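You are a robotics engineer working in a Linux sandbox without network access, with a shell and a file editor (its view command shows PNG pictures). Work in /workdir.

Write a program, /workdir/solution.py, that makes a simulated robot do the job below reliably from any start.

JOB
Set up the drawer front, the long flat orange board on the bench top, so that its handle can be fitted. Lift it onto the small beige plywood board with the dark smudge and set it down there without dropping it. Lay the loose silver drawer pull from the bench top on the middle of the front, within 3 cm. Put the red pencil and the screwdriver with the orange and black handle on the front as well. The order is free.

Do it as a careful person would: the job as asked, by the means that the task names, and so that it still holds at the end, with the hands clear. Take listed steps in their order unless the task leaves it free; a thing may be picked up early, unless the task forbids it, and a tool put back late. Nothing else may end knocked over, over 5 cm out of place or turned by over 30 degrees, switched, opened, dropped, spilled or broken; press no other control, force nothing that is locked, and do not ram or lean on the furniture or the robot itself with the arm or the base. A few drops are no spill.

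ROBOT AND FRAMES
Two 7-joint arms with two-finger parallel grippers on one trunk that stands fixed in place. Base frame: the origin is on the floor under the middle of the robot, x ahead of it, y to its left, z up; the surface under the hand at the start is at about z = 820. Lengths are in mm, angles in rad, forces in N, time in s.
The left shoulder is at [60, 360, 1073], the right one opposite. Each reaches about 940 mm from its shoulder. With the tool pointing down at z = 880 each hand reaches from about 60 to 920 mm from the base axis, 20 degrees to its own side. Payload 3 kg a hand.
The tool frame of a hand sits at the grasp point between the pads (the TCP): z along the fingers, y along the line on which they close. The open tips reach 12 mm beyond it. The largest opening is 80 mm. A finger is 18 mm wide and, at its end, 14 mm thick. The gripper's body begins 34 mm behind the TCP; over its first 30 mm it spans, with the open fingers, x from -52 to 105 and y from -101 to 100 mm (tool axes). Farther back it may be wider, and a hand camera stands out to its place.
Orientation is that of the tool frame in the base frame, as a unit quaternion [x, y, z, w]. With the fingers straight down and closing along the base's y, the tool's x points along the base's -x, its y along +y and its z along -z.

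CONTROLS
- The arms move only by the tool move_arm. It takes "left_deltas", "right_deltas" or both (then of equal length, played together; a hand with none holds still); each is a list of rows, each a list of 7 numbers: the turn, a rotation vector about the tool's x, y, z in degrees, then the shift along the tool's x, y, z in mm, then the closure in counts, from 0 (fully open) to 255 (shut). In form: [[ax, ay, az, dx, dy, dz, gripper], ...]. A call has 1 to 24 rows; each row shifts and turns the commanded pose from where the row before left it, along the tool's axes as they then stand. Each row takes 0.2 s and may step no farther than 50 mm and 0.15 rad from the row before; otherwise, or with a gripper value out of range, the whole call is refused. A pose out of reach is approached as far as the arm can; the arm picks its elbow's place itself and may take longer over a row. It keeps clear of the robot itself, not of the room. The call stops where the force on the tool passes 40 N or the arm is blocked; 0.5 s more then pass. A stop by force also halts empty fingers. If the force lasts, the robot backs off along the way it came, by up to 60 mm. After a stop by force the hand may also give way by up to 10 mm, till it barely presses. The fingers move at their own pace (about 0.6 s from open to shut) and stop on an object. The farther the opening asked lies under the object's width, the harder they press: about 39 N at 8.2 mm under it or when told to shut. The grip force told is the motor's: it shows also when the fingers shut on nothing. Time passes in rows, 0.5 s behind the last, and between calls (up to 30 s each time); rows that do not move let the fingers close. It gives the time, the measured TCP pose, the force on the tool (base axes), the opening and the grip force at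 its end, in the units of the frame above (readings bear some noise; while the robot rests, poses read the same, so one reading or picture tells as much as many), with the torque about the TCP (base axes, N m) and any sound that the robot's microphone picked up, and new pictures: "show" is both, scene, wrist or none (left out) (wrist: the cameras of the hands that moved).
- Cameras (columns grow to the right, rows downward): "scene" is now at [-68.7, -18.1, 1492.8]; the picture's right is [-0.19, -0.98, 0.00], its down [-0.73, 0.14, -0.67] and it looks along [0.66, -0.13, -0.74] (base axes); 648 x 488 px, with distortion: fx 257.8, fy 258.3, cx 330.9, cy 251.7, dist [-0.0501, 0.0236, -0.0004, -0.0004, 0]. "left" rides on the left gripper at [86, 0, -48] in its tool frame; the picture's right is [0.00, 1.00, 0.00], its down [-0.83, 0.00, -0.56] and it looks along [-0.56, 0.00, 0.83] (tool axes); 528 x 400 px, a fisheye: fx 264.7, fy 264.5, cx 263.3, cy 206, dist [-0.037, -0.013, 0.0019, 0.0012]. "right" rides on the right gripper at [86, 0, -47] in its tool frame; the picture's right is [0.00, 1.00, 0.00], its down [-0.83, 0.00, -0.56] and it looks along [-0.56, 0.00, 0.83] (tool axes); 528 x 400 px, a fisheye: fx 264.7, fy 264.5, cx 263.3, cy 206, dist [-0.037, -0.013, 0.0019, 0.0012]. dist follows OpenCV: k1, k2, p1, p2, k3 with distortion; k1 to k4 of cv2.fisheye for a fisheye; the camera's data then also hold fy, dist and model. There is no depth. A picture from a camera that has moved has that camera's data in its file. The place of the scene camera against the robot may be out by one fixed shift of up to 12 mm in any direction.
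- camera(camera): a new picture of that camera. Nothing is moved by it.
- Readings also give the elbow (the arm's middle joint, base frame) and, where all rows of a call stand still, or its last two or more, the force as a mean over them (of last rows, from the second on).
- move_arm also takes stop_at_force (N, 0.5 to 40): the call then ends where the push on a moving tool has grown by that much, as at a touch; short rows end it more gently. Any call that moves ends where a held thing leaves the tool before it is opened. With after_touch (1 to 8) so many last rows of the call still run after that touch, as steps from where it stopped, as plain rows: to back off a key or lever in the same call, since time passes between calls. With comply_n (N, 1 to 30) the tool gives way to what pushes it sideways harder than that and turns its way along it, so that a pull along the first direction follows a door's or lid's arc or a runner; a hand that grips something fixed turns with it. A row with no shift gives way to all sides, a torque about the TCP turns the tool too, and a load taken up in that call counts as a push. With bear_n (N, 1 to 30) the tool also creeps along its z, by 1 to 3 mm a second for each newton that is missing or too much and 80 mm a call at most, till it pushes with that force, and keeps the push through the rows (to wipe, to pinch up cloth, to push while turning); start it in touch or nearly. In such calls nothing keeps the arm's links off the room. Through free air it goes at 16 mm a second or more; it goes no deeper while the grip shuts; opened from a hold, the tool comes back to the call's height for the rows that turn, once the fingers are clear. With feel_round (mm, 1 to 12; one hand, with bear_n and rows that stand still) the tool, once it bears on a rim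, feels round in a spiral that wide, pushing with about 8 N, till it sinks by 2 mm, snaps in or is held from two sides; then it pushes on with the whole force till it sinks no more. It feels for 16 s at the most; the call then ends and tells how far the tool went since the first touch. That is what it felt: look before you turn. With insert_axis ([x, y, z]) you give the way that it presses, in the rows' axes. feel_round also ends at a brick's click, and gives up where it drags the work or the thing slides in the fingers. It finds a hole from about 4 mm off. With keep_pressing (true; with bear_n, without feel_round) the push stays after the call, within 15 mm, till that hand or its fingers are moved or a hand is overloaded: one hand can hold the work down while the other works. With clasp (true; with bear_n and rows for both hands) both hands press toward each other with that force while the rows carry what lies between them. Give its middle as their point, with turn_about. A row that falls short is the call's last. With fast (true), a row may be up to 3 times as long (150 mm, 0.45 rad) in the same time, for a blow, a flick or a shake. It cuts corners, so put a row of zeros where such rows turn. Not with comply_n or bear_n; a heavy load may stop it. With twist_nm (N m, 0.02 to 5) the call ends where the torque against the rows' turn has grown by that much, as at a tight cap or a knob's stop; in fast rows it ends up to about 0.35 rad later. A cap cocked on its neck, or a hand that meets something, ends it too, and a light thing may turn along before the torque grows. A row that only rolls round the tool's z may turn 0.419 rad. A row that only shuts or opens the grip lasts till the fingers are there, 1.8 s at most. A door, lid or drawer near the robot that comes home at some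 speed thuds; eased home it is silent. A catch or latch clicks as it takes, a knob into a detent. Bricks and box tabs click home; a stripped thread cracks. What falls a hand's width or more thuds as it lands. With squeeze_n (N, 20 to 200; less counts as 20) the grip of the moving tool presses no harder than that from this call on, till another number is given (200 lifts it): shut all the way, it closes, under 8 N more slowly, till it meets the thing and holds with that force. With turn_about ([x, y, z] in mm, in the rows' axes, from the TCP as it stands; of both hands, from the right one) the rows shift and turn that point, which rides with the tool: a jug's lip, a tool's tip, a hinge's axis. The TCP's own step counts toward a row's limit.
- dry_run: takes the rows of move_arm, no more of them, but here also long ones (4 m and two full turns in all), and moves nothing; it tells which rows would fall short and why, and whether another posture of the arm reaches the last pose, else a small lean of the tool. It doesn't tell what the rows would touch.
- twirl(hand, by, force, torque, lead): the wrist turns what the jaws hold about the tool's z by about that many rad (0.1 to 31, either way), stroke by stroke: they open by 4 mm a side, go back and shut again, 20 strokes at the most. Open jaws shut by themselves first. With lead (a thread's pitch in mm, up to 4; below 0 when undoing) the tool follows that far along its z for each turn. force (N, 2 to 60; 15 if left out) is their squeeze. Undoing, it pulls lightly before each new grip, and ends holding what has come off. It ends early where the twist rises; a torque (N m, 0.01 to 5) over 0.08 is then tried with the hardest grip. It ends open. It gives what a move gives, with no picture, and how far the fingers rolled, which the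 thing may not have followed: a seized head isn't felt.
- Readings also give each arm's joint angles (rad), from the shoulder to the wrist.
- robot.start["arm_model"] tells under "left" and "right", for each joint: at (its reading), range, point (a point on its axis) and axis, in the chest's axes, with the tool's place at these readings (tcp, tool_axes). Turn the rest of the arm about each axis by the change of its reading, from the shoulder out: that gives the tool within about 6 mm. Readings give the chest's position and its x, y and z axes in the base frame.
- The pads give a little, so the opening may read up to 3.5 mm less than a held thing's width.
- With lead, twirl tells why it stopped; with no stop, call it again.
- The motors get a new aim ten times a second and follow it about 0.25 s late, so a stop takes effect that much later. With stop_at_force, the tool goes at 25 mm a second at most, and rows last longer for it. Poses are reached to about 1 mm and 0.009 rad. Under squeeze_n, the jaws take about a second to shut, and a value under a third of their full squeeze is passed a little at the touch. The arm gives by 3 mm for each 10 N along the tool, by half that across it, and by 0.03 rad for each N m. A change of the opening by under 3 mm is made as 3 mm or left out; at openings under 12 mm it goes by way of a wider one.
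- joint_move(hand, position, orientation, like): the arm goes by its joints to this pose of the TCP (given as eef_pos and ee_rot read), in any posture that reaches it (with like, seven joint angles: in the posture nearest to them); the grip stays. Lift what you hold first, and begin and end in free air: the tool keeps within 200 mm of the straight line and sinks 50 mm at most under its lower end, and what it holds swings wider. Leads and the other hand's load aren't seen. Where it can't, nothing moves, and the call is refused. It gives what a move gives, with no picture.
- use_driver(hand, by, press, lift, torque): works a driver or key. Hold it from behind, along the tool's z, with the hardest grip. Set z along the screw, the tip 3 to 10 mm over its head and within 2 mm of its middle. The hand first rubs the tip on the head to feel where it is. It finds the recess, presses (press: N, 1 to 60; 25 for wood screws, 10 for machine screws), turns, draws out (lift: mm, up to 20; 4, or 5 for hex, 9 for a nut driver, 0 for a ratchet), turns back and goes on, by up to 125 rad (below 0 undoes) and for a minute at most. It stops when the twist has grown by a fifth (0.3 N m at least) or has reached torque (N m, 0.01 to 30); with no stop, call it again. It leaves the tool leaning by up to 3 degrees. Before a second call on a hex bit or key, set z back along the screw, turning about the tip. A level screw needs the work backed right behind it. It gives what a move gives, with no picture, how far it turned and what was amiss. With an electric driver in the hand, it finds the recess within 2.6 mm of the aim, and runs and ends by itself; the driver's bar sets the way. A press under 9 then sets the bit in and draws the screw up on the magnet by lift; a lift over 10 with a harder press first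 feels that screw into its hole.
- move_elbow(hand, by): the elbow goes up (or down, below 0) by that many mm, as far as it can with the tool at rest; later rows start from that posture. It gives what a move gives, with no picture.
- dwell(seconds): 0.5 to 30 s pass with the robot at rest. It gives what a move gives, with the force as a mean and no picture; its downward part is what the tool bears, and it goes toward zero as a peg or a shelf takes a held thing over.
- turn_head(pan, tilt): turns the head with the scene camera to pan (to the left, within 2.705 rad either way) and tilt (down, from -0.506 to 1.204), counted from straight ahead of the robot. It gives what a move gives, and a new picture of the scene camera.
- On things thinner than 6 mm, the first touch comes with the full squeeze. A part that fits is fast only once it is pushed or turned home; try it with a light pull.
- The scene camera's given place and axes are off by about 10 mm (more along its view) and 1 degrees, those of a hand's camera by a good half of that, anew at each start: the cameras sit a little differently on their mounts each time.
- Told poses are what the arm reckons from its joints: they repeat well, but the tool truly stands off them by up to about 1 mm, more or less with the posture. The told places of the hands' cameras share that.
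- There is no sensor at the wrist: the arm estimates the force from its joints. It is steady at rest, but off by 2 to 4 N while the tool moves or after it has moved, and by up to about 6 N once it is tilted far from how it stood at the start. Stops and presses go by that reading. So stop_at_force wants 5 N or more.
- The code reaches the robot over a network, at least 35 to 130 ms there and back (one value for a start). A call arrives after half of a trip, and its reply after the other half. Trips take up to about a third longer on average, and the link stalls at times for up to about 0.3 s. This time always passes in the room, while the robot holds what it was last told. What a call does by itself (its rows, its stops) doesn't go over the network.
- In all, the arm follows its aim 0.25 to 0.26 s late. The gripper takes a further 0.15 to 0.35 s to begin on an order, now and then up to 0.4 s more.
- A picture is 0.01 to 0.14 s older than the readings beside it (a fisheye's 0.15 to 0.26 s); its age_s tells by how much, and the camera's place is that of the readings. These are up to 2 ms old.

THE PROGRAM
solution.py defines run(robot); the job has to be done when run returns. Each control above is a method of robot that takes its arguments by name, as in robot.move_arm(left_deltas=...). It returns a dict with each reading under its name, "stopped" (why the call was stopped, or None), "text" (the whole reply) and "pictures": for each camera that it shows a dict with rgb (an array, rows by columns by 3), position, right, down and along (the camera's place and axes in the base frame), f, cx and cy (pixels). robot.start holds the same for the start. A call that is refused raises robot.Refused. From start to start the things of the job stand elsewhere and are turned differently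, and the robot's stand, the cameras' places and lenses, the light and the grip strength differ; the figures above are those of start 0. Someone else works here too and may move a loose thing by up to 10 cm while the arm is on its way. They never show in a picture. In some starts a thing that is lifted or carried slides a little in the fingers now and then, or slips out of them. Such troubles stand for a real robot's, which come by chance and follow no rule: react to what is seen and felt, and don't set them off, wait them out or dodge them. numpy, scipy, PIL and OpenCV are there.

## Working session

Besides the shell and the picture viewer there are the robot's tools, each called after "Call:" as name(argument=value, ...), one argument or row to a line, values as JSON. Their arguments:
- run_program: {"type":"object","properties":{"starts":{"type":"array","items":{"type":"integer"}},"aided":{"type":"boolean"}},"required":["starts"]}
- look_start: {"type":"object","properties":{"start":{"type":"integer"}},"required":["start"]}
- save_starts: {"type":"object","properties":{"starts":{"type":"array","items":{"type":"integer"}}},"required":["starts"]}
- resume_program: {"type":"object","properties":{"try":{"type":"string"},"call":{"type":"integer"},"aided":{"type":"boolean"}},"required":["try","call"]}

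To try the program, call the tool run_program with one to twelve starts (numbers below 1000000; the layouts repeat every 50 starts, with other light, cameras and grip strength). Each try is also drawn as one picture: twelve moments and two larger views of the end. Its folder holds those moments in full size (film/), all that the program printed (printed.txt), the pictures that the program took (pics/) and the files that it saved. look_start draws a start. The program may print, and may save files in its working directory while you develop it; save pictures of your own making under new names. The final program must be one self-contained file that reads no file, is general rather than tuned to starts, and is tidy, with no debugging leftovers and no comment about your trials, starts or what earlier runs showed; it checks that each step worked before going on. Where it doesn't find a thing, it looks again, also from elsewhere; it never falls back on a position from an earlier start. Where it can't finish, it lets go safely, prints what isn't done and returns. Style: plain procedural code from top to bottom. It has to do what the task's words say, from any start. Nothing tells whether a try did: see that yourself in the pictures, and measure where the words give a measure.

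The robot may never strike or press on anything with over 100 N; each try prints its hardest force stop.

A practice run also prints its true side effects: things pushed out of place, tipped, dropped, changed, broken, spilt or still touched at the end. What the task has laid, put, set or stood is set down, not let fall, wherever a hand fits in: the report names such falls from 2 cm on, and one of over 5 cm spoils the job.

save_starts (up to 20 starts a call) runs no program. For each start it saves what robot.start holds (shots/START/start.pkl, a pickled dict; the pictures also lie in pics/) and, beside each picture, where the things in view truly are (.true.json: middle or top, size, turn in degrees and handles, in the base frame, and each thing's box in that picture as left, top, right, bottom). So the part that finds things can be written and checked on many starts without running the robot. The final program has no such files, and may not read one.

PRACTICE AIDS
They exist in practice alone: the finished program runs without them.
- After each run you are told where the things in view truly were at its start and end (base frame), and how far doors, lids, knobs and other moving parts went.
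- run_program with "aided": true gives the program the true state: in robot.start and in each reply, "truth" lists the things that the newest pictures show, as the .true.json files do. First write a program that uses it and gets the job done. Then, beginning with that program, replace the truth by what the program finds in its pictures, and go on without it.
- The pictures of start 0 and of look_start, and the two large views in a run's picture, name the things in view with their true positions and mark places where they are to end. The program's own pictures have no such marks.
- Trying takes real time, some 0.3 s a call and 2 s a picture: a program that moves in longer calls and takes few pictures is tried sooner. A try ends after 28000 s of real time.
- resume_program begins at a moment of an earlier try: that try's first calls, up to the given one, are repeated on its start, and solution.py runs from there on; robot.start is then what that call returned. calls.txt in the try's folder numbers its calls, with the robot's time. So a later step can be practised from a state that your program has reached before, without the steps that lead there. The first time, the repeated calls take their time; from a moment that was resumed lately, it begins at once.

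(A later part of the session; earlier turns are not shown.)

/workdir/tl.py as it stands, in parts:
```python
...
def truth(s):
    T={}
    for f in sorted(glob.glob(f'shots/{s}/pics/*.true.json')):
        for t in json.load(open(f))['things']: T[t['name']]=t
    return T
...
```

```bash
cd /workdir && cat src/3_plan.py src/4_job.py src/9_debug.py
```

```text
# ---------------------------------------------------------------- planning

PALM = np.vstack([lattice((-52, -30, -8, 14, 36), np.linspace(-101, 101, 11), (-34,)),
                  lattice((58, 82, 105), (-22, 0, 22), (-34,))])
WRIST = np.vstack([PALM - (0, 0, 50), lattice((-55, 55), (-55, 55), (-130, -270))])


def finger_points(width):
    inner = width / 2
    one = np.vstack([lattice((-9, 0, 9), (inner, inner + 7, inner + 14), (12, 0)),
                     lattice((-10, 10), (inner + 27,), (-18,))])
    return np.vstack([one, one * (1, -1, 1)])


def in_base(pose, points):
    return attitude(pose).apply(points) + pose[:3]


def room(points, things, above=2.0):
    """The least sideways gap between the points and the things that they are not well above."""
    gaps = [100.0]
    for name, thing in things.items():
        low = points[points[:, 2] < top(name, thing) + above]
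        if len(low):
            gaps.append(outside(name, thing, low).min())
    return min(gaps)


def wall_room(pose, wall):
    return wall - in_base(pose, np.vstack([PALM, WRIST]))[:, 1].max()


def reachable(hand, pose):
    """Whether the arm holds this pose with some reach and some wrist turn to spare."""
    way = pose[:3] - SHOULDER[hand]
    tool = attitude(pose).apply([0, 0, 1.0])
    flange = way - 207 * tool
    along = flange @ tool
    stretch = np.hypot(along, np.linalg.norm(flange - along * tool) - 88)
    twist = SIDE[hand] * (pose[3] - bearing(flange))
    return stretch < STRETCH and np.linalg.norm(way[:2]) > NEAREST and -150 < twist < 95


def without(things, *names):
    return {name: thing for name, thing in things.items() if name not in names}


def corner_poses(front, diagonal, gap=0.0):
    """Poses in which the open jaws straddle two opposite corners of the front, gap mm off its faces.

    With diagonal 1 the left hand has the near corner, with -1 the far one.
    """
    c, s = np.cos(np.radians(STRADDLE)), np.sin(np.radians(STRADDLE))
    half_length, half_width = np.array(SIZE["front"][:2]) / 2 + gap
    spot = np.array([half_length - 40 * s + 9 * c, diagonal * (half_width - 40 * c + 9 * s)])
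    yaw = front["turn"] - 90 - diagonal * (90 - STRADDLE)
    heights = {hand: front["base"] + 14.5 + SIDE[hand] * spot[0] * front.get("slope", 0) for hand in HANDS}
    return {hand: np.array([*to_base(front, SIDE[hand] * spot), heights[hand], yaw, 0, 0]) for hand in HANDS}


def in_the_way(front, goal, diagonal, things):
    """The loose things that the fingers would meet, or that the front would cover or crowd at its goal."""
    fingers = np.vstack([in_base(pose, finger_points(80)) for place in (front, goal)
                         for pose in corner_poses(place, diagonal, 7).values()])
    names = []
    for name in LOOSE:
        if name in things and things[name]["base"] < top("front", front) - 2:
            thing = things[name]
            if (outside("front", goal, footprint(name, thing)).min() < 8
                    or outside("front", goal, to_base(thing, GRIPS[name][0])) < THICKNESS[name] / 2 + 32
                    or room(fingers, {name: thing}) < 4):
                names.append(name)
    return names


def plan_front(things, wall):
    """Choose the corners to hold and the front's place on the plywood, as central as wall and things allow.

    Gives the diagonal, that place, and the loose things that have to be moved first; or None.
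    """
    front, plywood = things["front"], things["plywood"]
    best, least = None, np.inf
    shifts = lattice(range(-48, 49, 8), range(-64, 17, 8), range(-28, 29, 4))
    costs = np.linalg.norm(shifts[:, :2], axis=1) ** 1.3 / 2 + np.abs(shifts[:, 2])
    for diagonal in (1, -1):
        poses = corner_poses(front, diagonal, 7)
        gap = room(in_base(poses["left"], finger_points(80)), {"plywood": plywood})
        if gap < 0 or not all(reachable(hand, poses[hand]) for hand in HANDS):
            continue
        for index in np.argsort(costs):
            cost = costs[index] + 4 * max(0, 10 - gap)
            if cost >= least:
                break
            goal = {"at": plywood["at"] + shifts[index, :2], "turn": 90 + shifts[index, 2],
                    "base": top("plywood", plywood)}
            ends = corner_poses(goal, diagonal, 6)
            if (outside("plywood", plywood, goal["at"]) > -28 or wall_room(ends["left"], wall) < 10
                    or footprint("front", goal)[:, 1].max() > wall - 12
                    or not all(reachable(hand, ends[hand]) for hand in HANDS)):
                continue
            blockers = in_the_way(front, goal, diagonal, things)
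            if cost + 70 * len(blockers) < least:
                best, least = (diagonal, goal, blockers), cost + 70 * len(blockers)
    return best


def places_on_front(name, things):
    """Places on the front for a loose thing, each with a cost: the pull in the middle, the tools beside it."""
    front = things["front"]
    middle = {"at": front["at"], "turn": front["turn"], "base": top("front", front)}
    taken = {other: thing for other, thing in without(things, name).items() if thing["base"] >= middle["base"] - 2}
    spots = [(0, 0)]
    if name != "pull":
        taken.setdefault("pull", middle)
        spots = lattice((-180, -150, -120, 120, 150, 180), (0,))
    places = []
    for spot, turn in itertools.product(spots, range(0, 360, 15)):
        place = dict(middle, at=to_base(front, spot), turn=front["turn"] + turn)
        points = footprint(name, place)
        if outside("front", front, points).max() < -18 and all(
                outside(other, thing, points).min() > 22 for other, thing in taken.items()):
            wrong_side = spot[0] * (1 if name == "screwdriver" else -1) < 0
            places.append((0.3 * abs(wrap(turn, 180)) + 0.05 * abs(spot[0]) + 25 * wrong_side, place))
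    return places


def places_aside(name, things, diagonal, goal, wall):
    """Free places on the bench, behind the front's goal, for a loose thing that is in the way."""
    thing, places = things[name], []
    for x, y, turn in lattice(range(150, 291, 35), range(-240, 241, 40), range(-90, 91, 30)):
        place = {"at": goal["at"] + (x, y), "turn": thing["turn"] + turn, "base": BENCH}
        points = footprint(name, place)
        if (points[:, 1].max() < wall - WALL_GAP - 30 and outside("front", goal, points).min() > 50
                and all(outside(other, things[other], points).min() > 45 for other in without(things, name))
                and not in_the_way(things["front"], goal, diagonal, {name: place})):
            places.append((0.1 * np.linalg.norm(place["at"] - thing["at"]), place))
    return sorted(places, key=lambda entry: entry[0])[:60]


def grip_pose(name, thing, spot, yaw, roll, pitch):
    """The pose that has the thing between the pads at that spot, the fingertips just above what it lies on."""
    pose = np.array([0, 0, 0, yaw, roll, pitch], float)
    height = 0.7 - in_base(pose, finger_points(THICKNESS[name] + 8))[:, 2].min()
    height = max(height, SIZE[name][2] / 2 + 0.5)
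    tool = attitude(pose).apply([0, 0, 1.0])
    pose[:2] = to_base(thing, spot) + tool[:2] / tool[2] * (height - SIZE[name][2] / 2)
    pose[2] = thing["base"] + height
    return pose


def carried(pose, thing, place, turn):
    """Where a hand that took the thing in this pose stands once the thing is at the place."""
    spot = to_base(place, to_own(thing, pose))
    return np.array([*spot, pose[2] + place["base"] - thing["base"], pose[3] + turn, *pose[4:]])


def hand_fits(hand, pose, width, things, wall):
    if not (reachable(hand, pose) and reachable(hand, raised(pose, 60))) or wall_room(pose, wall) < 12:
        return False
    palm = in_base(pose, PALM)
    return (palm[:, 2].min() > BENCH + 6 and room(palm, things, 3.5) > 12
            and room(in_base(pose, finger_points(width)), things, -1) > 3)


def plan_transfer(name, things, places, wall):
    """Choose the hand, its grip and one of the places; hands stay as upright as their reach allows."""
    thing, others = things[name], without(things, name)
    width = THICKNESS[name] + 18
    rolls = (0, 8, -8, 16, -16, 22, -22) if name == "screwdriver" else (0, 6, -6)
    grips = []
    for hand, (rank, spot), half_turns, roll, pitch in itertools.product(
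            HANDS, enumerate(GRIPS[name]), (-1, 0, 1), rolls, (0, -8, 8, -16, 16, -24, -32, -40)):
        yaw = wrap(thing["turn"], 180) + 180 * half_turns
        twist = abs(yaw - bearing(thing["at"] - SHOULDER[hand][:2]))
        cost = (15 * (hand == "right") + 12 * (rank > 0) + 0.1 * twist + 0.8 * abs(pitch)
                + (1.5 if name == "screwdriver" else 4) * abs(roll))
        if twist < 160:
            grips.append((cost, hand, spot, yaw, roll, pitch))
    best, least = None, np.inf
    for cost, hand, *grip in sorted(grips):
        if cost + min((entry[0] for entry in places), default=np.inf) >= least:
            break
        take = grip_pose(name, thing, *grip)
        if not hand_fits(hand, take, width, others, wall):
            continue
        for place_cost, place in places:
            turn = wrap(place["turn"] - thing["turn"])
            put = carried(take, thing, place, turn)
            total = cost + place_cost + 0.08 * abs(turn)
            if total >= least or not hand_fits(hand, put, width, others, wall):
                continue
            load = attitude(take).inv().apply(np.insert(footprint(name, thing), 2, thing["base"], axis=1) - take[:3])
            if all(wall_room(pose, wall) > 12 and in_base(pose, load)[:, 1].max() < wall - 15
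                   and reachable(hand, pose) for pose in np.linspace(take, put, 12)):
                best, least = {"hand": hand, "take": take, "put": put, "load": load, "width": width}, total
    return best


# ---------------------------------------------------------------- the front

def shifted_by(old, new):
    return np.linalg.norm(old["at"] - new["at"]) + abs(wrap(old["turn"] - new["turn"], 180))


def press(robot, inward, wanted, tries, tolerance=2.5):
    """Creep the left hand along inward and the right one against it till each pushes with the wanted force."""
    for attempt in range(tries + 1):
        pushes = {hand: -SIDE[hand] * force(hand)[:2] @ inward for hand in HANDS}
        if attempt == tries or all(abs(wanted - push) < tolerance for push in pushes.values()):
            return min(pushes.values()) > wanted / 2
        goals = {}
        for hand, push in pushes.items():
            creep = np.clip(GIVE * (wanted - push), -2, 3.5)
            goals[hand] = aim[hand] + np.r_[SIDE[hand] * creep * inward, 0, 0, 0, 0]
        if not move(robot, goals, step=1.5, pressing=True):
            return False


def borne():
    return -(force("left")[2] + force("right")[2])


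def holding_front(turn):
    squeeze = (force("left") - force("right"))[:2] @ spin(turn)[:, 0] / 2
    return squeeze > SQUEEZE / 2 and borne() > 6


def move_both(robot, by, step):
    return move(robot, {hand: raised(aim[hand], by) for hand in HANDS}, step=step, pressing=True)


def let_go_of_front(robot, turn, diagonal):
    """Lower the front till something else bears it, then draw both hands off its corners."""
    for _ in range(28):
        if borne() < 1.5 or min(reading[hand + "_eef_pos"][2] for hand in HANDS) < BENCH + 13:
            break
        if not move_both(robot, -1.5, 1):
            break
    goals = {hand: measured_pose(hand, aim[hand][3]) + np.r_[SIDE[hand] * spin(turn) @ (6, 6 * diagonal), 0, 0, 0, 0]
             for hand in HANDS}
    move(robot, goals, step=2)
    rise(robot, HANDS)


def carry_route(front, goal, diagonal):
    """Places of the front on its way, bowed away from the robot where a hand would pass too near its shoulder."""
    count = int(np.ceil(max(np.linalg.norm(goal["at"] - front["at"]) / 55, abs(goal["turn"] - front["turn"]) / 4, 1)))
    route = []
    for part in np.linspace(0, 1, count + 1)[1:]:
        place = {key: front[key] + part * (goal[key] - front[key]) for key in ("at", "turn", "base")}
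        while part < 1 and min(np.linalg.norm(pose[:2] - SHOULDER[hand][:2])
                               for hand, pose in corner_poses(place, diagonal).items()) < NEAREST + 10:
            place["at"] = place["at"] + (3, 0)
        route.append(place)
    return route


def carry_front(robot, front, goal, diagonal):
    """Clasp the front by two opposite corners, lift it over and set it down. True if it was held all the way."""
    poses = corner_poses(front, diagonal, 7)
    if not (move(robot, {hand: raised(poses[hand], 36) for hand in HANDS}, step=25)
            and move(robot, poses, step=4, stop_at_force=8)):
        rise(robot, HANDS)
        return False
    turn = front["turn"]
    held = press(robot, -diagonal * spin(turn)[:, 1], 8, 10) and press(robot, -spin(turn)[:, 0], SQUEEZE, 10)
    if held:
        # A slight twist keeps the second finger of each hand on the long side, so that the front can't roll.
        move(robot, {hand: aim[hand] + (0, 0, 0, diagonal, 0, 0) for hand in HANDS}, pressing=True)
        front = dict(front, at=np.mean([reading[hand + "_eef_pos"][:2] for hand in HANDS], axis=0))
        height = corner_poses(goal, diagonal)["left"][2] + 19
        held = (move(robot, {hand: raised(aim[hand], height - aim[hand][2]) for hand in HANDS}, step=4, pressing=True)
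                and holding_front(turn))
    for place in carry_route(front, goal, diagonal):
        if not held:
            break
        press(robot, -spin(turn)[:, 0], SQUEEZE, 1, tolerance=3.5)
        level = dict(place, base=front["base"])
        goals = {hand: carried(aim[hand], front, level, place["turn"] - turn) for hand in HANDS}
        front, turn = place, place["turn"]
        held = move(robot, goals, step=8, pressing=True) and holding_front(turn)
    if held:
        move_both(robot, -10, 2.5)
    let_go_of_front(robot, turn, diagonal)
    return held


def set_front(robot, things, wall):
    """One attempt at the front. Clears a loose thing away instead if one is in the way."""
    plan = plan_front(things, wall)
    if plan is None:
        print("No safe way to carry the front was found.")
        return
    diagonal, goal, blockers = plan
    if blockers:
        any(transfer(robot, name, things, places_aside(name, things, diagonal, goal, wall), wall) for name in blockers)
        return
    rise(robot, HANDS)
    move(robot, {hand: raised(pose, 190) for hand, pose in corner_poses(things["front"], diagonal, 7).items()}, rest=1)
    pictures = [snap(robot, hand) for hand in HANDS]
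    for name in ("front", "plywood"):
        seen = find(name, pictures, things)
        if seen is None or shifted_by(things[name], seen) > 7:
            print("The %s is not where it was seen; looking again." % name)
            return
    if not carry_front(robot, things["front"], goal, diagonal):
        print("The hold on the front failed; looking again.")


# ---------------------------------------------------------------- the loose things

def gripping(hand, name):
    return THICKNESS[name] * 0.7 - 3.5 < reading[hand + "_gripper_width"] < THICKNESS[name] + 6


def transfer(robot, name, things, places, wall):
    """One attempt to take a loose thing and lay it at one of the places. False if no way to do so is found."""
    plan = plan_transfer(name, things, places, wall)
    if plan is None:
        return False
    hand = plan["hand"]
    opening[hand] = 80
    travel(robot, hand, raised(plan["take"], 95), rest=1)
    seen = find(name, [snap(robot, hand)], things)
    if seen is None or shifted_by(things[name], seen) > 30:
        print("The %s is not where it was seen; looking again." % name)
        return True
    things = dict(things, **{name: seen})
    plan = plan_transfer(name, things, places, wall)
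    if plan is None:
        return False
    hand, take, put = plan["hand"], plan["take"], plan["put"]
    opening[hand] = plan["width"]
    travel(robot, hand, raised(take, 95), rest=2)
    move(robot, {hand: raised(take, 45)}, step=25)
    move(robot, {hand: take}, step=4, stop_at_force=7)
    if aim[hand][2] > take[2] + 4:
        print("The fingers met something above the %s; looking again." % name)
        rise(robot, [hand])
        return True
    set_jaws(robot, hand, 0)

    swept = np.vstack([in_base(pose, np.vstack([plan["load"], finger_points(THICKNESS[name])]))
                       for pose in np.linspace(take, put, 25)])
    clear = max([seen["base"]] + [top(other, thing) for other, thing in without(things, name).items()
                                  if outside(other, thing, swept).min() < 12]) + 10
    height = take[2] + clear - seen["base"]
    held = gripping(hand, name)
    for pose, step in ((take, 12), (put, 20)):
        held = held and move(robot, {hand: raised(pose, height - pose[2])}, step=step) and gripping(hand, name)
    if held:
        move(robot, {hand: put}, step=2, stop_at_force=6)
    else:
        print("The %s was not carried to its place; looking again." % name)
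        if reading[hand + "_gripper_width"] > 2:
            move(robot, {hand: raised(aim[hand], take[2] - aim[hand][2])}, step=3, stop_at_force=6)
    set_jaws(robot, hand, plan["width"])
    rise(robot, [hand])
    return True


# ---------------------------------------------------------------- the job

def is_done(name, things):
    if name not in things or "front" not in things or things["front"]["base"] < BENCH + SIZE["plywood"][2] - 1:
        return False
    thing, front = things[name], things["front"]
    if name == "front":
        return True
    if thing["base"] < top("front", front) - 1:
        return False
    if name == "pull":
        return np.linalg.norm(thing["at"] - front["at"]) < 18
    return outside("front", front, footprint(name, thing)).max() < 0


def work(robot):
    """Look, do the next open step, and look again, until all is seen in place. Gives what is left to do."""
    wall = find_wall(robot, calibrate(robot))
    things, left = {}, ["front", *LOOSE]
    if wall is None:
        print("The left end of the bench was not found.")
        return left
    for attempts_left in range(8, -1, -1):
        things = survey(robot, things)
        left = [name for name in ("front", *LOOSE) if not is_done(name, things)]
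        if not left or not attempts_left:
            break
        if "front" not in left:
            any(transfer(robot, name, things, places_on_front(name, things), wall) for name in left if name in things)
        elif "front" in things and "plywood" in things:
            set_front(robot, things, wall)
    return left


def run(robot):
    reading.update(robot.start)
    for hand in HANDS:
        aim[hand], opening[hand], mount[hand] = measured_pose(hand, 0), 80, np.zeros(6)
    left = work(robot)
    rise(robot, HANDS)
    print("Not done: " + ", ".join(left) + "." if left else "The front is on the plywood with all three things on it.")


import pickle
np.set_printoptions(precision=1,suppress=True,linewidth=220)
_TN={'taped drawer front':'front','plywood board':'plywood','drawer pull':'pull','pencil':'pencil','cross screwdriver':'screwdriver'}
_run=run
def run(robot):
    log=open('log.txt','w'); pics=[]; last={}; st={'el':0,'n':0}
    import inspect
    class W:
        start=robot.start; Refused=robot.Refused
        def __getattr__(s,k):
            def f(**kw):
                r=getattr(robot,k)(**kw); st['n']+=1
                who='/'.join(x.function for x in inspect.stack(0)[1:5][::-1] if x.function not in('move','run','work','<listcomp>','<genexpr>'))
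                if k=='camera':
                    p=dict(r['pictures'][kw['camera']]); p.pop('rgb'); p.update(truth=r.get('truth'),hand=kw['camera'],who=who,n=st['n'],aim={h:aim[h].copy() for h in aim},opening=dict(opening)); pics.append(p)
                    log.write('%d cam %s %s\n'%(st['n'],kw['camera'],who))
                elif 'left_elbow' in r:
                    st['el']=max(st['el'],r['left_elbow'][1])
                    hs=[h for h in HANDS if h+'_deltas' in kw] or HANDS; old=dict(reading); reading.update(r)
                    log.write('%d %.1f %s '%(st['n'],r['time_s'],who)+' | '.join('%s %s F%s w%.1f q57%s ely%d'%(h[0],measured_pose(h,aim[h][3]),force(h),r[h+'_gripper_width'],np.array(r[h+'_joint angles'][3:]),r[h+'_elbow'][1]) for h in hs)+' '+(r['stopped'] or '')[:110]+''.join(' <'+l+'>' for l in r['text'].split('\n') if not l.startswith(('left','right','chest','head','time','stop')))+'\n'); reading.clear(); reading.update(old)
                if k=='camera':
                  for t in r.get('truth') or []:
                    n=_TN.get(t['name'])
                    if n:
                        v=np.array(t['centre']+[t['yaw'],t['tilt']])
                        if n not in last or np.abs(v-last[n]).max()>1.5: log.write('   TRUTH %s %s\n'%(n,v))
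                        last[n]=v
                log.flush(); return r
            return f
    g=globals()
    def wrapf(name):
        f=g[name]
        def w(*a,**k):
            r=f(*a,**k); log.write('   %s %s -> %s\n'%(name,a[0] if isinstance(a[0],str) else '',{k:v for k,v in r.items() if k!='load'} if isinstance(r,dict) else r)); return r
        g[name]=w
    for n in ('plan_front','plan_transfer','find_wall','survey'): wrapf(n)
    try: _run(W())
    finally:
        pickle.dump(pics,open('pics.pkl','wb')); print('max elbow y',st['el'])
```

```bash
cd /workdir && cat geo.py tl.py mont.py; ls runs; ls runs/013_start0 runs/013_start0/pics
```

```text
import numpy as np, cv2, pickle, json
def load(s): return pickle.load(open(f'shots/{s}/start.pkl','rb'))
def loadpic(path):
    p=json.load(open(path[:-4]+'.json')); p={k:(np.array(v) if isinstance(v,list) else v) for k,v in p.items()}
    p['rgb']=cv2.imread(path)[:,:,::-1].copy(); return p
def project(pic,P):
    d=np.asarray(P,float)-pic['position']
    x,y,z=d@pic['right'],d@pic['down'],d@pic['along']
    k=pic['dist']
    if pic['model']=='fisheye':
        r=np.hypot(x,y)+1e-9; t=np.arctan2(r,z); t2=t*t
        s=t*(1+t2*(k[0]+t2*(k[1]+t2*(k[2]+t2*k[3]))))/r
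        a,b=x*s,y*s; ok=t<1.05
    else:
        zz=np.maximum(z,1e-3);a,b=x/zz,y/zz; r2=a*a+b*b; ok=(z>0)&(r2<3); r2=np.minimum(r2,4)
        s=1+r2*(k[0]+r2*(k[1]+r2*k[4]))
        a,b=a*s+2*k[2]*a*b+k[3]*(r2+2*a*a), b*s+k[2]*(r2+2*b*b)+2*k[3]*a*b
    return a*pic['f']+pic['cx'],b*pic['fy']+pic['cy'],ok
def ray(pic,u,v):
    K=np.array([[pic['f'],0,pic['cx']],[0,pic['fy'],pic['cy']],[0,0,1]])
    p=np.array([[[u,v]]],float)
    q=(cv2.fisheye.undistortPoints(p,K,np.array(pic['dist'],float)) if pic['model']=='fisheye' else cv2.undistortPoints(p,K,np.array(pic['dist'],float)))[0,0]
    return q[0]*pic['right']+q[1]*pic['down']+pic['along']
def hit(pic,u,v,z):
    r=ray(pic,u,v); return pic['position']+r*(z-pic['position'][2])/r[2]
def ortho(pic,z,x0=280,x1=1050,y0=-800,y1=700,res=1.0):
    X,Y=np.meshgrid(np.arange(x1,x0,-res),np.arange(y1,y0,-res),indexing='ij')
    u,v,ok=project(pic,np.stack([X,Y,np.full_like(X,z,dtype=float)],-1))
    u[~ok]=-9
    return cv2.remap(pic['rgb'],u.astype('f4'),v.astype('f4'),cv2.INTER_CUBIC)
import json,glob,pickle,sys
def truth(s):
    T={}
    for f in sorted(glob.glob(f'shots/{s}/pics/*.true.json')):
        for t in json.load(open(f))['things']: T[t['name']]=t
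    return T
if __name__=='__main__':
  for s in range(30):
    T=truth(s)
    d=pickle.load(open(f'shots/{s}/start.pkl','rb'))
    print(s,d['left_eef_pos'],d['right_eef_pos'],d['chest position'],d['head pan, tilt'],d['left_ee_rot'])
    for n,t in T.items(): print('    ',{k:v for k,v in t.items() if k not in ('box','tilt')}.values())
import sys,cv2,numpy as np,glob
# mont.py out cols scale files...
out,cols,sc=sys.argv[1],int(sys.argv[2]),float(sys.argv[3]); ims=[]
for f in sys.argv[4:]:
    i=cv2.resize(cv2.imread(f),(int(528*sc),int(400*sc)),interpolation=cv2.INTER_AREA if sc<=1 else cv2.INTER_CUBIC); cv2.putText(i,f.split('/')[-1][:-4],(3,14),0,0.5,(0,255,0),1); ims.append(i)
while len(ims)%cols: ims.append(ims[0]*0)
cv2.imwrite(out,np.vstack([np.hstack(ims[i:i+cols]) for i in range(0,len(ims),cols)]))
003_start0
004_start0
005_start0
006_start0
007_start0
008_start0
009_start0
010_start0
011_start0
012_start0
012_start1
013_start0
013_start13
013_start2
013_start3
013_start4
013_start5
013_start7
013_start8
runs/013_start0:
calls.txt
film
film.png
log.txt
pics
pics.pkl
printed.txt
solution.py

runs/013_start0/pics:
000_left.json
000_left.png
000_right.json
000_right.png
000_scene.json
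000_scene.png
002_left.json
002_left.png
003_right.json
003_right.png
005_left.json
005_left.png
006_right.json
006_right.png
009_left.json
009_left.png
010_right.json
010_right.png
012_left.json
012_left.png
013_right.json
013_right.png
015_left.json
015_left.png
016_right.json
016_right.png
019_left.json
019_left.png
020_right.json
020_right.png
066_left.json
066_left.png
067_right.json
067_right.png
071_right.json
071_right.png
086_left.json
086_left.png
087_right.json
087_right.png
090_left.json
090_left.png
105_left.json
105_left.png
107_right.json
107_right.png
110_left.json
110_left.png
117_left.json
117_left.png
118_right.json
118_right.png
122_left.json
122_left.png
135_left.json
135_left.png
136_right.json
136_right.png
```

```bash
cd /workdir && for s in 0 4 8; do echo "=== $s"; grep -n -E "TRUTH|plan_|stopped|force|<" runs/013_start$s/log.txt | cut -c1-330; done
```

```text
=== 0
3:   TRUTH front [ 520. -330.  831.  -90.    0.]
4:   TRUTH plywood [556. 193. 829. -60.   0.]
5:   TRUTH pull [747. -58. 825. -90.   0.]
6:   TRUTH pencil [765. 155. 824. -74.   0.]
7:   TRUTH screwdriver [870. 331. 835.  27.   0.]
23:   plan_front  -> (1, {'at': array([556., 193.]), 'turn': np.float64(90.0), 'base': 838}, [])
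64:   TRUTH front [558. 187. 849. -89.   0.]
67:   plan_transfer pull -> {'hand': 'right', 'take': array([755.5, -58. , 832.7,  90. ,   0. ,   0. ]), 'put': array([566.5, 187.1, 873.7,  91. ,   0. ,   0. ]), 'width': 28}
71:   plan_transfer pull -> {'hand': 'right', 'take': array([755.5, -58. , 832.7,  90. ,   0. ,   0. ]), 'put': array([566.5, 187.1, 873.7,  91. ,   0. ,   0. ]), 'width': 28}
83:   TRUTH pull [561. 188. 866. -89.   0.]
86:   plan_transfer pencil -> {'hand': 'left', 'take': array([765. , 155. , 832.7, -74. ,   0. ,   0. ]), 'put': array([561.1,   7. , 873.7, -89. ,   0. ,   0. ]), 'width': 26}
90:   plan_transfer pencil -> {'hand': 'left', 'take': array([765. , 155. , 832.7, -74. ,   0. ,   0. ]), 'put': array([561.1,   7. , 873.7, -89. ,   0. ,   0. ]), 'width': 26}
103:   TRUTH pencil [562.   7. 865. -89.   0.]
106:   plan_transfer screwdriver -> {'hand': 'left', 'take': array([829.9, 310.6, 836. ,  27. ,   0. ,   0. ]), 'put': array([554.1, 412. , 877. , -89. ,   0. ,   0. ]), 'width': 50}
110:   plan_transfer screwdriver -> {'hand': 'left', 'take': array([829.9, 310.6, 836. ,  27. ,   0. ,   0. ]), 'put': array([554.1, 412. , 877. , -89. ,   0. ,   0. ]), 'width': 50}
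113:93 134.6 transfer l [830.7 309.7 858.9  27.    0.   -0.1] F[-2.   0.3  0. ] w49.8 q57[ 1.1 -0.1  1.1  0.6] ely351 stopped in row 9 (left hand): the force on the tool changed by as much as was asked; the commanded pose now li
117:   TRUTH screwdriver [825. 350. 835.  24.  65.]
120:   plan_transfer screwdriver -> {'hand': 'left', 'take': array([783.9, 331.7, 836. ,  24. ,   0. ,   0. ]), 'put': array([554.1, 412. , 877. , -89. ,   0. ,   0. ]), 'width': 50}
124:   plan_transfer screwdriver -> {'hand': 'left', 'take': array([783.9, 331.7, 836. ,  24. ,   0. ,   0. ]), 'put': array([554.1, 412. , 877. , -89. ,   0. ,   0. ]), 'width': 50}
136:   TRUTH screwdriver [553. 369. 876. -90.  65.]
=== 4
3:   TRUTH front [ 517. -312.  831.   92.    0.]
4:   TRUTH plywood [505. 258. 829.  57.   0.]
5:   TRUTH pull [690. -78. 825. -90.   0.]
6:   TRUTH pencil [723. 309. 824. -28.   0.]
7:   TRUTH screwdriver [ 753.  436.  835. -165.    0.]
23:   plan_front  -> (1, {'at': array([505., 210.]), 'turn': np.float64(98.0), 'base': 838}, [])
64:   TRUTH front [505. 208. 849.  98.   0.]
67:   plan_transfer pull -> {'hand': 'left', 'take': array([698.5, -78. , 832.7, -90. ,   0. ,   0. ]), 'put': array([513.4, 209.2, 873.7, -82. ,   0. ,   0. ]), 'width': 28}
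71:   plan_transfer pull -> {'hand': 'left', 'take': array([698.5, -78. , 832.7, -90. ,   0. ,   0. ]), 'put': array([513.4, 209.2, 873.7, -82. ,   0. ,   0. ]), 'width': 28}
83:   TRUTH pull [506. 208. 866. -81.   0.]
86:   plan_transfer pencil -> {'hand': 'left', 'take': array([723. , 309. , 832.7, -28. ,   0. ,   0. ]), 'put': array([530.1,  29.8, 873.7, -82. ,   0. ,   0. ]), 'width': 26}
90:   plan_transfer pencil -> {'hand': 'left', 'take': array([723. , 309. , 832.7, -28. ,   0. ,   0. ]), 'put': array([530.1,  29.8, 873.7, -82. ,   0. ,   0. ]), 'width': 26}
102:   TRUTH pencil [529.  28. 865. -82.   0.]
105:   plan_transfer screwdriver -> {'hand': 'left', 'take': array([796.5, 447.6, 836. ,  15. ,   0. ,   0. ]), 'put': array([469.8, 430.2, 877. ,  99. ,   0. ,   0. ]), 'width': 50}
109:   plan_transfer screwdriver -> {'hand': 'left', 'take': array([796.5, 447.6, 836. ,  15. ,   0. ,   0. ]), 'put': array([469.8, 430.2, 877. ,  99. ,   0. ,   0. ]), 'width': 50}
112:92 126.0 transfer l [796.4 447.  858.9  14.8   0.3  -0.2] F[1.  1.1 1.1] w49.6 q57[ 1.3 -0.3  1.   0.3] ely434 stopped in row 8 (left hand): the force on the tool changed by as much as was asked; the commanded pose now li
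116:   TRUTH screwdriver [ 709.  400.  835. -179.   22.]
119:   plan_transfer screwdriver -> {'hand': 'left', 'take': array([754. , 400.8, 836. ,   1. ,   0. ,   0. ]), 'put': array([483.9, 341.3, 877. , -81. ,   0. ,   0. ]), 'width': 50}
123:   plan_transfer screwdriver -> {'hand': 'left', 'take': array([754. , 400.8, 836. ,   1. ,   0. ,   0. ]), 'put': array([483.9, 341.3, 877. , -81. ,   0. ,   0. ]), 'width': 50}
135:   TRUTH screwdriver [477. 384. 876.  99.  22.]
=== 8
3:   TRUTH front [ 561. -316.  831.   93.    0.]
4:   TRUTH plywood [558. 162. 829.  86.   0.]
5:   TRUTH pull [ 694. -210.  825.  -90.    0.]
6:   TRUTH pencil [743. 327. 824.  73.   0.]
7:   TRUTH screwdriver [ 850.  397.  835. -109.    0.]
23:   plan_front  -> (1, {'at': array([558., 162.]), 'turn': np.float64(90.0), 'base': 838}, [])
62:   TRUTH front [559. 161. 849.  90.   0.]
65:   plan_transfer pull -> {'hand': 'right', 'take': array([ 702.5, -210. ,  832.7,   90. ,    0. ,    0. ]), 'put': array([567.5, 161. , 873.7,  90. ,   0. ,   0. ]), 'width': 28}
69:   plan_transfer pull -> {'hand': 'right', 'take': array([ 702.5, -210. ,  832.7,   90. ,    0. ,    0. ]), 'put': array([567.5, 161. , 873.7,  90. ,   0. ,   0. ]), 'width': 28}
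81:   TRUTH pull [562. 162. 866. -90.   0.]
84:   plan_transfer pencil -> {'hand': 'left', 'take': array([ 743. ,  327. ,  832.7, -107. ,    0. ,    0. ]), 'put': array([559. , -19. , 873.7, -90. ,   0. ,   0. ]), 'width': 26}
88:   plan_transfer pencil -> {'hand': 'left', 'take': array([ 743. ,  327. ,  832.7, -107. ,    0. ,    0. ]), 'put': array([559. , -19. , 873.7, -90. ,   0. ,   0. ]), 'width': 26}
97:   TRUTH pencil [683. 366. 824.  75.  72.]
100:   plan_transfer pencil -> {'hand': 'left', 'take': array([ 685.3,  369.3,  836.9, -105. ,    6. ,  -16. ]), 'put': array([560.4, -15.3, 877.9, -90. ,   6. , -16. ]), 'width': 26}
104:   plan_transfer pencil -> {'hand': 'left', 'take': array([ 685.3,  369.3,  836.9, -105. ,    6. ,  -16. ]), 'put': array([560.4, -15.3, 877.9, -90. ,   6. , -16. ]), 'width': 26}
116:   TRUTH pencil [559. -20. 865.  90.  90.]
119:   plan_transfer screwdriver -> {'hand': 'left', 'take': array([864.4, 439.6, 837.3,  71. ,   8. ,   0. ]), 'put': array([554.8, 386. , 878.3,  91. ,   8. ,   0. ]), 'width': 50}
123:   plan_transfer screwdriver -> {'hand': 'left', 'take': array([864.4, 439.6, 837.3,  71. ,   8. ,   0. ]), 'put': array([554.8, 386. , 878.3,  91. ,   8. ,   0. ]), 'width': 50}
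135:   TRUTH pencil [560. -20. 865.  90.  86.]
136:   TRUTH screwdriver [556. 341. 876. -90.   0.]
```

```bash
cd /workdir && for s in 2 5 3 7 13; do echo "=== $s"; grep -n -E "TRUTH|plan_|<" runs/013_start$s/log.txt | cut -c1-260 | head -40; done
```

```text
=== 2
3:   TRUTH front [ 473. -362.  831.  -94.    0.]
4:   TRUTH plywood [487. 135. 829. -90.   0.]
5:   TRUTH pull [599.  56. 825. -90.   0.]
6:   TRUTH pencil [710. 194. 824.  -8.   0.]
7:   TRUTH screwdriver [ 782.  328.  835. -134.    0.]
23:   plan_front  -> (-1, {'at': array([479., 135.]), 'turn': np.float64(90.0), 'base': 838}, [])
65:   TRUTH front [478. 134. 849. -90.   0.]
68:   plan_transfer pull -> None
69:   plan_transfer pencil -> {'hand': 'left', 'take': array([710. , 194. , 832.7,  -8. ,   0. ,   0. ]), 'put': array([478. , -46. , 873.7, -90. ,   0. ,   0. ]), 'width': 26}
73:   plan_transfer pencil -> {'hand': 'left', 'take': array([710. , 194. , 832.7,  -8. ,   0. ,   0. ]), 'put': array([478. , -46. , 873.7, -90. ,   0. ,   0. ]), 'width': 26}
85:   TRUTH pencil [478. -47. 865. -90.   0.]
88:   plan_transfer pull -> None
89:   plan_transfer screwdriver -> {'hand': 'left', 'take': array([813.3, 360.4, 836. ,  46. ,   0. ,   0. ]), 'put': array([478., 359., 877.,  90.,   0.,   0.]), 'width': 50}
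93:   plan_transfer screwdriver -> {'hand': 'left', 'take': array([813.3, 360.4, 836. ,  46. ,   0. ,   0. ]), 'put': array([478., 359., 877.,  90.,   0.,   0.]), 'width': 50}
105:   TRUTH screwdriver [478. 313. 876. -89.   0.]
108:   plan_transfer pull -> None
113:   plan_transfer pull -> None
118:   plan_transfer pull -> None
123:   plan_transfer pull -> None
128:   plan_transfer pull -> None
=== 5
3:   TRUTH front [ 520. -330.  831.  -90.    0.]
4:   TRUTH plywood [591. 170. 829.   3.   0.]
5:   TRUTH pull [795.  21. 825. -90.   0.]
6:   TRUTH pencil [750. 200. 824. -90.   0.]
7:   TRUTH screwdriver [787. 383. 835.  20.   0.]
23:   plan_front  -> (1, {'at': array([591., 170.]), 'turn': np.float64(94.0), 'base': 838}, [])
66:   TRUTH front [591. 168. 849. -86.   0.]
69:   plan_transfer pull -> None
70:   plan_transfer pencil -> {'hand': 'left', 'take': array([750. , 200. , 832.7, -90. ,   0. ,   0. ]), 'put': array([603.6, -11.6, 873.7, -86. ,   0. ,   0. ]), 'width': 26}
74:   plan_transfer pencil -> {'hand': 'left', 'take': array([750. , 200. , 832.7, -90. ,   0. ,   0. ]), 'put': array([603.6, -11.6, 873.7, -86. ,   0. ,   0. ]), 'width': 26}
86:   TRUTH pencil [604. -15. 865. -86.   0.]
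89:   plan_transfer pull -> None
90:   plan_transfer screwdriver -> {'hand': 'left', 'take': array([744.7, 367.6, 836. ,  20. ,   0. ,   0. ]), 'put': array([575.3, 392.5, 877. , -86. ,   0. ,   0. ]), 'width': 50}
94:   plan_transfer screwdriver -> {'hand': 'left', 'take': array([744.7, 367.6, 836. ,  20. ,   0. ,   0. ]), 'put': array([575.3, 392.5, 877. , -86. ,   0. ,   0. ]), 'width': 50}
106:   TRUTH screwdriver [580. 350. 876. -86.   0.]
109:   plan_transfer pull -> None
114:   plan_transfer pull -> None
119:   plan_transfer pull -> None
124:   plan_transfer pull -> None
129:   plan_transfer pull -> None
=== 3
3:   TRUTH front [ 470. -330.  831.  -90.    0.]
4:   TRUTH plywood [492. 136. 829.  80.   0.]
5:   TRUTH pull [ 654. -112.  825.  -90.    0.]
6:   TRUTH pencil [ 679.  211.  824. -164.    0.]
7:   TRUTH screwdriver [737. 345. 835. -52.   0.]
23:   plan_front  -> (1, {'at': array([492., 136.]), 'turn': np.float64(90.0), 'base': 838}, [])
64:   TRUTH front [490. 133. 849. -89.   0.]
67:   plan_transfer pull -> {'hand': 'left', 'take': array([ 662.5, -112. ,  832.7,  -90. ,    0. ,    0. ]), 'put': array([498.5, 133.1, 873.7, -89. ,   0. ,   0. ]), 'width': 28}
71:   plan_transfer pull -> {'hand': 'left', 'take': array([ 662.5, -112. ,  832.7,  -90. ,    0. ,    0. ]), 'put': array([498.5, 133.1, 873.7, -89. ,   0. ,   0. ]), 'width': 28}
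83:   TRUTH pull [491. 133. 866. -88.   0.]
86:   plan_transfer pencil -> {'hand': 'left', 'take': array([679. , 211. , 832.7,  16. ,   0. ,   0. ]), 'put': array([493.1, -47. , 873.7, -89. ,   0. ,   0. ]), 'width': 26}
90:   plan_transfer pencil -> {'hand': 'left', 'take': array([679. , 211. , 832.7,  16. ,   0. ,   0. ]), 'put': array([493.1, -47. , 873.7, -89. ,   0. ,   0. ]), 'width': 26}
102:   TRUTH pencil [495. -49. 865.  91.   0.]
105:   plan_transfer screwdriver -> {'hand': 'left', 'take': array([709.3, 380.5, 836. , -52. ,   0. ,   0. ]), 'put': array([486.1, 358. , 877. , -89. ,   0. ,   0. ]), 'width': 50}
109:   plan_transfer screwdriver -> {'hand': 'left', 'take': array([709.3, 380.5, 836. , -52. ,   0. ,   0. ]), 'put': array([486.1, 358. , 877. , -89. ,   0. ,   0. ]), 'width': 50}
121:   TRUTH screwdriver [486. 312. 876. -89.   0.]
=== 7
3:   TRUTH front [ 420. -280.  831.  -90.    0.]
4:   TRUTH plywood [498. 246. 829. 116.   0.]
5:   TRUTH pull [653. -70. 825. -90.   0.]
6:   TRUTH pencil [661. 129. 824. -89.   0.]
7:   TRUTH screwdriver [729. 331. 835.  45.   0.]
23:   plan_front  -> (1, {'at': array([498., 246.]), 'turn': np.float64(94.0), 'base': 838}, [])
64:   TRUTH front [499. 244. 849. -86.   0.]
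67:   plan_transfer pull -> {'hand': 'left', 'take': array([661.5, -70. , 832.7, -90. ,   0. ,   0. ]), 'put': array([507.5, 244.6, 873.7, -86. ,   0. ,   0. ]), 'width': 28}
71:   plan_transfer pull -> {'hand': 'left', 'take': array([661.5, -70. , 832.7, -90. ,   0. ,   0. ]), 'put': array([507.5, 244.6, 873.7, -86. ,   0. ,   0. ]), 'width': 28}
83:   TRUTH pull [501. 242. 866. -85.   0.]
86:   plan_transfer pencil -> {'hand': 'left', 'take': array([661. , 129. , 832.7, -89. ,   0. ,   0. ]), 'put': array([511.6,  64.4, 873.7, -86. ,   0. ,   0. ]), 'width': 26}
90:   plan_transfer pencil -> {'hand': 'left', 'take': array([661. , 129. , 832.7, -89. ,   0. ,   0. ]), 'put': array([511.6,  64.4, 873.7, -86. ,   0. ,   0. ]), 'width': 26}
102:   TRUTH pencil [512.  63. 865. -86.   0.]
105:   plan_transfer screwdriver -> {'hand': 'left', 'take': array([697.2, 299.2, 836. ,  45. ,   0. ,   0. ]), 'put': array([489.6, 378.7, 877. ,  94. ,   0. ,   0. ]), 'width': 50}
109:   plan_transfer screwdriver -> {'hand': 'left', 'take': array([697.2, 299.2, 836. ,  45. ,   0. ,   0. ]), 'put': array([489.6, 378.7, 877. ,  94. ,   0. ,   0. ]), 'width': 50}
121:   TRUTH screwdriver [485. 424. 876.  94.   0.]
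=== 13
3:   TRUTH front [ 520. -330.  831.  -90.    0.]
4:   TRUTH plywood [ 561.  255.  829. -146.    0.]
5:   TRUTH pull [714. -84. 825. -90.   0.]
6:   TRUTH pencil [750. 200. 824. -90.   0.]
7:   TRUTH screwdriver [850. 272. 835.  73.   0.]
23:   plan_front  -> (-1, {'at': array([561., 255.]), 'turn': np.float64(66.0), 'base': 838}, [])
66:   TRUTH front [ 559.  253.  849. -114.    0.]
69:   plan_transfer pull -> {'hand': 'left', 'take': array([722.5, -82.8, 833.8, -90. ,   0. ,  -8. ]), 'put': array([ 567.3,  250.7,  874.8, -114. ,    0. ,   -8. ]), 'width': 28}
73:   plan_transfer pull -> {'hand': 'left', 'take': array([722.5, -82.8, 833.8, -90. ,   0. ,  -8. ]), 'put': array([ 567.3,  250.7,  874.8, -114. ,    0. ,   -8. ]), 'width': 28}
85:   TRUTH pull [ 561.  252.  866. -113.    0.]
88:   plan_transfer pencil -> {'hand': 'left', 'take': array([750. , 200. , 832.7, -90. ,   0. ,   0. ]), 'put': array([ 485.8,   88.6,  873.7, -114. ,    0. ,    0. ]), 'width': 26}
92:   plan_transfer pencil -> {'hand': 'left', 'take': array([750. , 200. , 832.7, -90. ,   0. ,   0. ]), 'put': array([ 485.8,   88.6,  873.7, -114. ,    0. ,    0. ]), 'width': 26}
104:   TRUTH pencil [ 486.   87.  865. -114.    0.]
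107:   plan_transfer screwdriver -> {'hand': 'left', 'take': array([836.6, 229. , 837.3,  73. ,   8. ,   0. ]), 'put': array([613.7, 376.4, 878.3,  66. ,   8. ,   0. ]), 'width': 50}
111:   plan_transfer screwdriver -> {'hand': 'left', 'take': array([836.6, 229. , 837.3,  73. ,   8. ,   0. ]), 'put': array([613.7, 376.4, 878.3,  66. ,   8. ,   0. ]), 'width': 50}
123:   TRUTH screwdriver [631. 416. 876.  66.   0.]
```

```bash
cd /workdir
cat > plantest.py <<'E'
import sys,time,numpy as np
from tl import truth
exec(open('src/1_base.py').read()+open('src/3_plan.py').read())
np.set_printoptions(precision=0,suppress=True,linewidth=200)
TN={'front':'taped drawer front','plywood':'plywood board','pull':'drawer pull','pencil':'pencil','screwdriver':'cross screwdriver'}
def layout(s):
    T=truth(s); th={}
    for n,k in TN.items():
        if k in T:
            t=T[k]; th[n]={'at':np.array(t['centre'][:2],float),'turn':t['yaw']%180 if n=='front' else t['yaw'],'base':820.}
    wall=590
    if 'side panel' in T: wall=T['side panel']['centre'][1]+600+590
    return th,wall
if __name__=='__main__':
  for s in range(30):
    th,wall=layout(s)
    print(s,wall,' '.join('%s %s %d'%(n[:3],t['at'],t['turn']) for n,t in th.items()))
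E
python3 plantest.py
```

```text
0 590 fro [ 520. -330.] 90 ply [556. 193.] -60 pul [747. -58.] -90 pen [765. 155.] -74 scr [870. 331.] 27
1 590 fro [ 520. -280.] 90 ply [534. 190.] -110 pul [699. -36.] -90 pen [755. 303.] 179 scr [823. 451.] -170
2 590 fro [ 473. -362.] 86 ply [487. 135.] -90 pul [599.  56.] -90 pen [710. 194.] -8 scr [782. 328.] -134
3 590 fro [ 470. -330.] 90 ply [492. 136.] 80 pul [ 654. -112.] -90 pen [679. 211.] -164 scr [737. 345.] -52
4 590 fro [ 517. -312.] 92 ply [505. 258.] 57 pul [690. -78.] -90 pen [723. 309.] -28 scr [753. 436.] -165
5 590 fro [ 520. -330.] 90 ply [591. 170.] 3 pul [795.  21.] -90 pen [750. 200.] -90 scr [787. 383.] 20
6 590 fro [ 554. -352.] 84 ply [530. 150.] -90 pul [751. -92.] -90 pen [751. 283.] -29 scr [765. 408.] 157
7 640.0 fro [ 420. -280.] 90 ply [498. 246.] 116 pul [653. -70.] -90 pen [661. 129.] -89 scr [729. 331.] 45
8 590 fro [ 561. -316.] 93 ply [558. 162.] 86 pul [ 694. -210.] -90 pen [743. 327.] 73 scr [850. 397.] -109
9 590 fro [ 520. -330.] 90 ply [560. 182.] 170 pul [ 748. -198.] -90 pen [747. 167.] 87 scr [868. 394.] 45
10 590 fro [ 522. -344.] 91 ply [502. 113.] 22 pul [ 710. -110.] -90 pen [720. 157.] 45 scr [810. 337.] -120
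11 590 fro [ 470. -330.] 90 ply [545. 127.] 128 pul [732. -87.] -90 pen [700. 200.] -90 scr [762. 352.] 99
12 590 fro [ 523. -415.] 94 ply [530. 108.] -110 pul [689. -56.] -90 pen [725. 236.] -67 scr [810. 407.] 20
13 590 fro [ 520. -330.] 90 ply [561. 255.] -146 pul [714. -84.] -90 pen [750. 200.] -90 scr [850. 272.] 73
14 590 fro [ 420. -280.] 90 ply [437. 208.] -71 pul [597. -95.] -90 pen [646. 227.] -5 scr [750. 446.] 4
15 590 fro [ 517. -356.] 88 ply [510. 105.] -122 pul [ 771. -155.] -90 pen [719. 150.] 134 scr [818. 344.] -36
16 590 fro [ 420. -330.] 90 ply [482. 111.] -12 pul [ 676. -237.] -90 pen [645. 176.] -80 scr [733. 340.] -100
17 590 fro [ 470. -330.] 90 ply [532. 124.] -89 pul [ 658. -187.] -90 pen [700. 113.] 23 scr [762. 337.] 69
18 590 fro [ 450. -331.] 82 ply [424. 233.] 78 pul [659. 117.] -90 pen [632. 280.] 164 scr [653. 480.] -160
19 590.0 fro [ 497. -329.] 89 ply [482. 163.] 113 pul [695. -90.] -90 pen [694. 168.] 35 scr [729. 268.] 178
20 640.0 fro [ 466. -333.] 90 ply [469. 192.] -100 pul [ 726. -191.] -90 pen [695. 126.] 159 scr [747. 284.] 87
21 590 fro [ 520. -330.] 90 ply [543. 161.] 5 pul [ 742. -115.] -90 pen [735. 195.] -95 scr [846. 369.] 127
22 590 fro [ 514. -377.] 97 ply [496. 207.] -96 pul [672.  30.] -90 pen [644. 244.] -112 scr [767. 415.] 15
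23 590 fro [ 520. -280.] 90 ply [547. 284.] -105 pul [719. 143.] -90 pen [744. 283.] 39 scr [824. 443.] 47
24 590 fro [ 470. -330.] 90 ply [524. 222.] -24 pul [653. -46.] -90 pen [700. 200.] -90 scr [774. 255.] 110
25 590 fro [ 420. -280.] 90 ply [459. 186.] 126 pul [ 671. -102.] -90 pen [650. 250.] -90 scr [735. 381.] -73
26 590 fro [ 470. -330.] 90 ply [480. 150.] -90 pul [653.  32.] -90 pen [692. 217.] 137 scr [790. 399.] 12
27 590 fro [ 470. -330.] 90 ply [495. 227.] -44 pul [707.   3.] -90 pen [703. 162.] -111 scr [766. 404.] 6
28 590 fro [ 509. -319.] 86 ply [525. 220.] 93 pul [ 702. -126.] -90 pen [718.  88.] 0 scr [826. 306.] 115
29 590 fro [ 470. -280.] 90 ply [478. 219.] 87 pul [645.  62.] -90 pen [705. 306.] -12 scr [738. 453.] -19
```

```bash
cd /workdir && python3 mont.py v/a.png 3 1 runs/013_start0/pics/0{02,03,05,06,09,10,12,13,15}_*.png && nproc
```

```text
2
```

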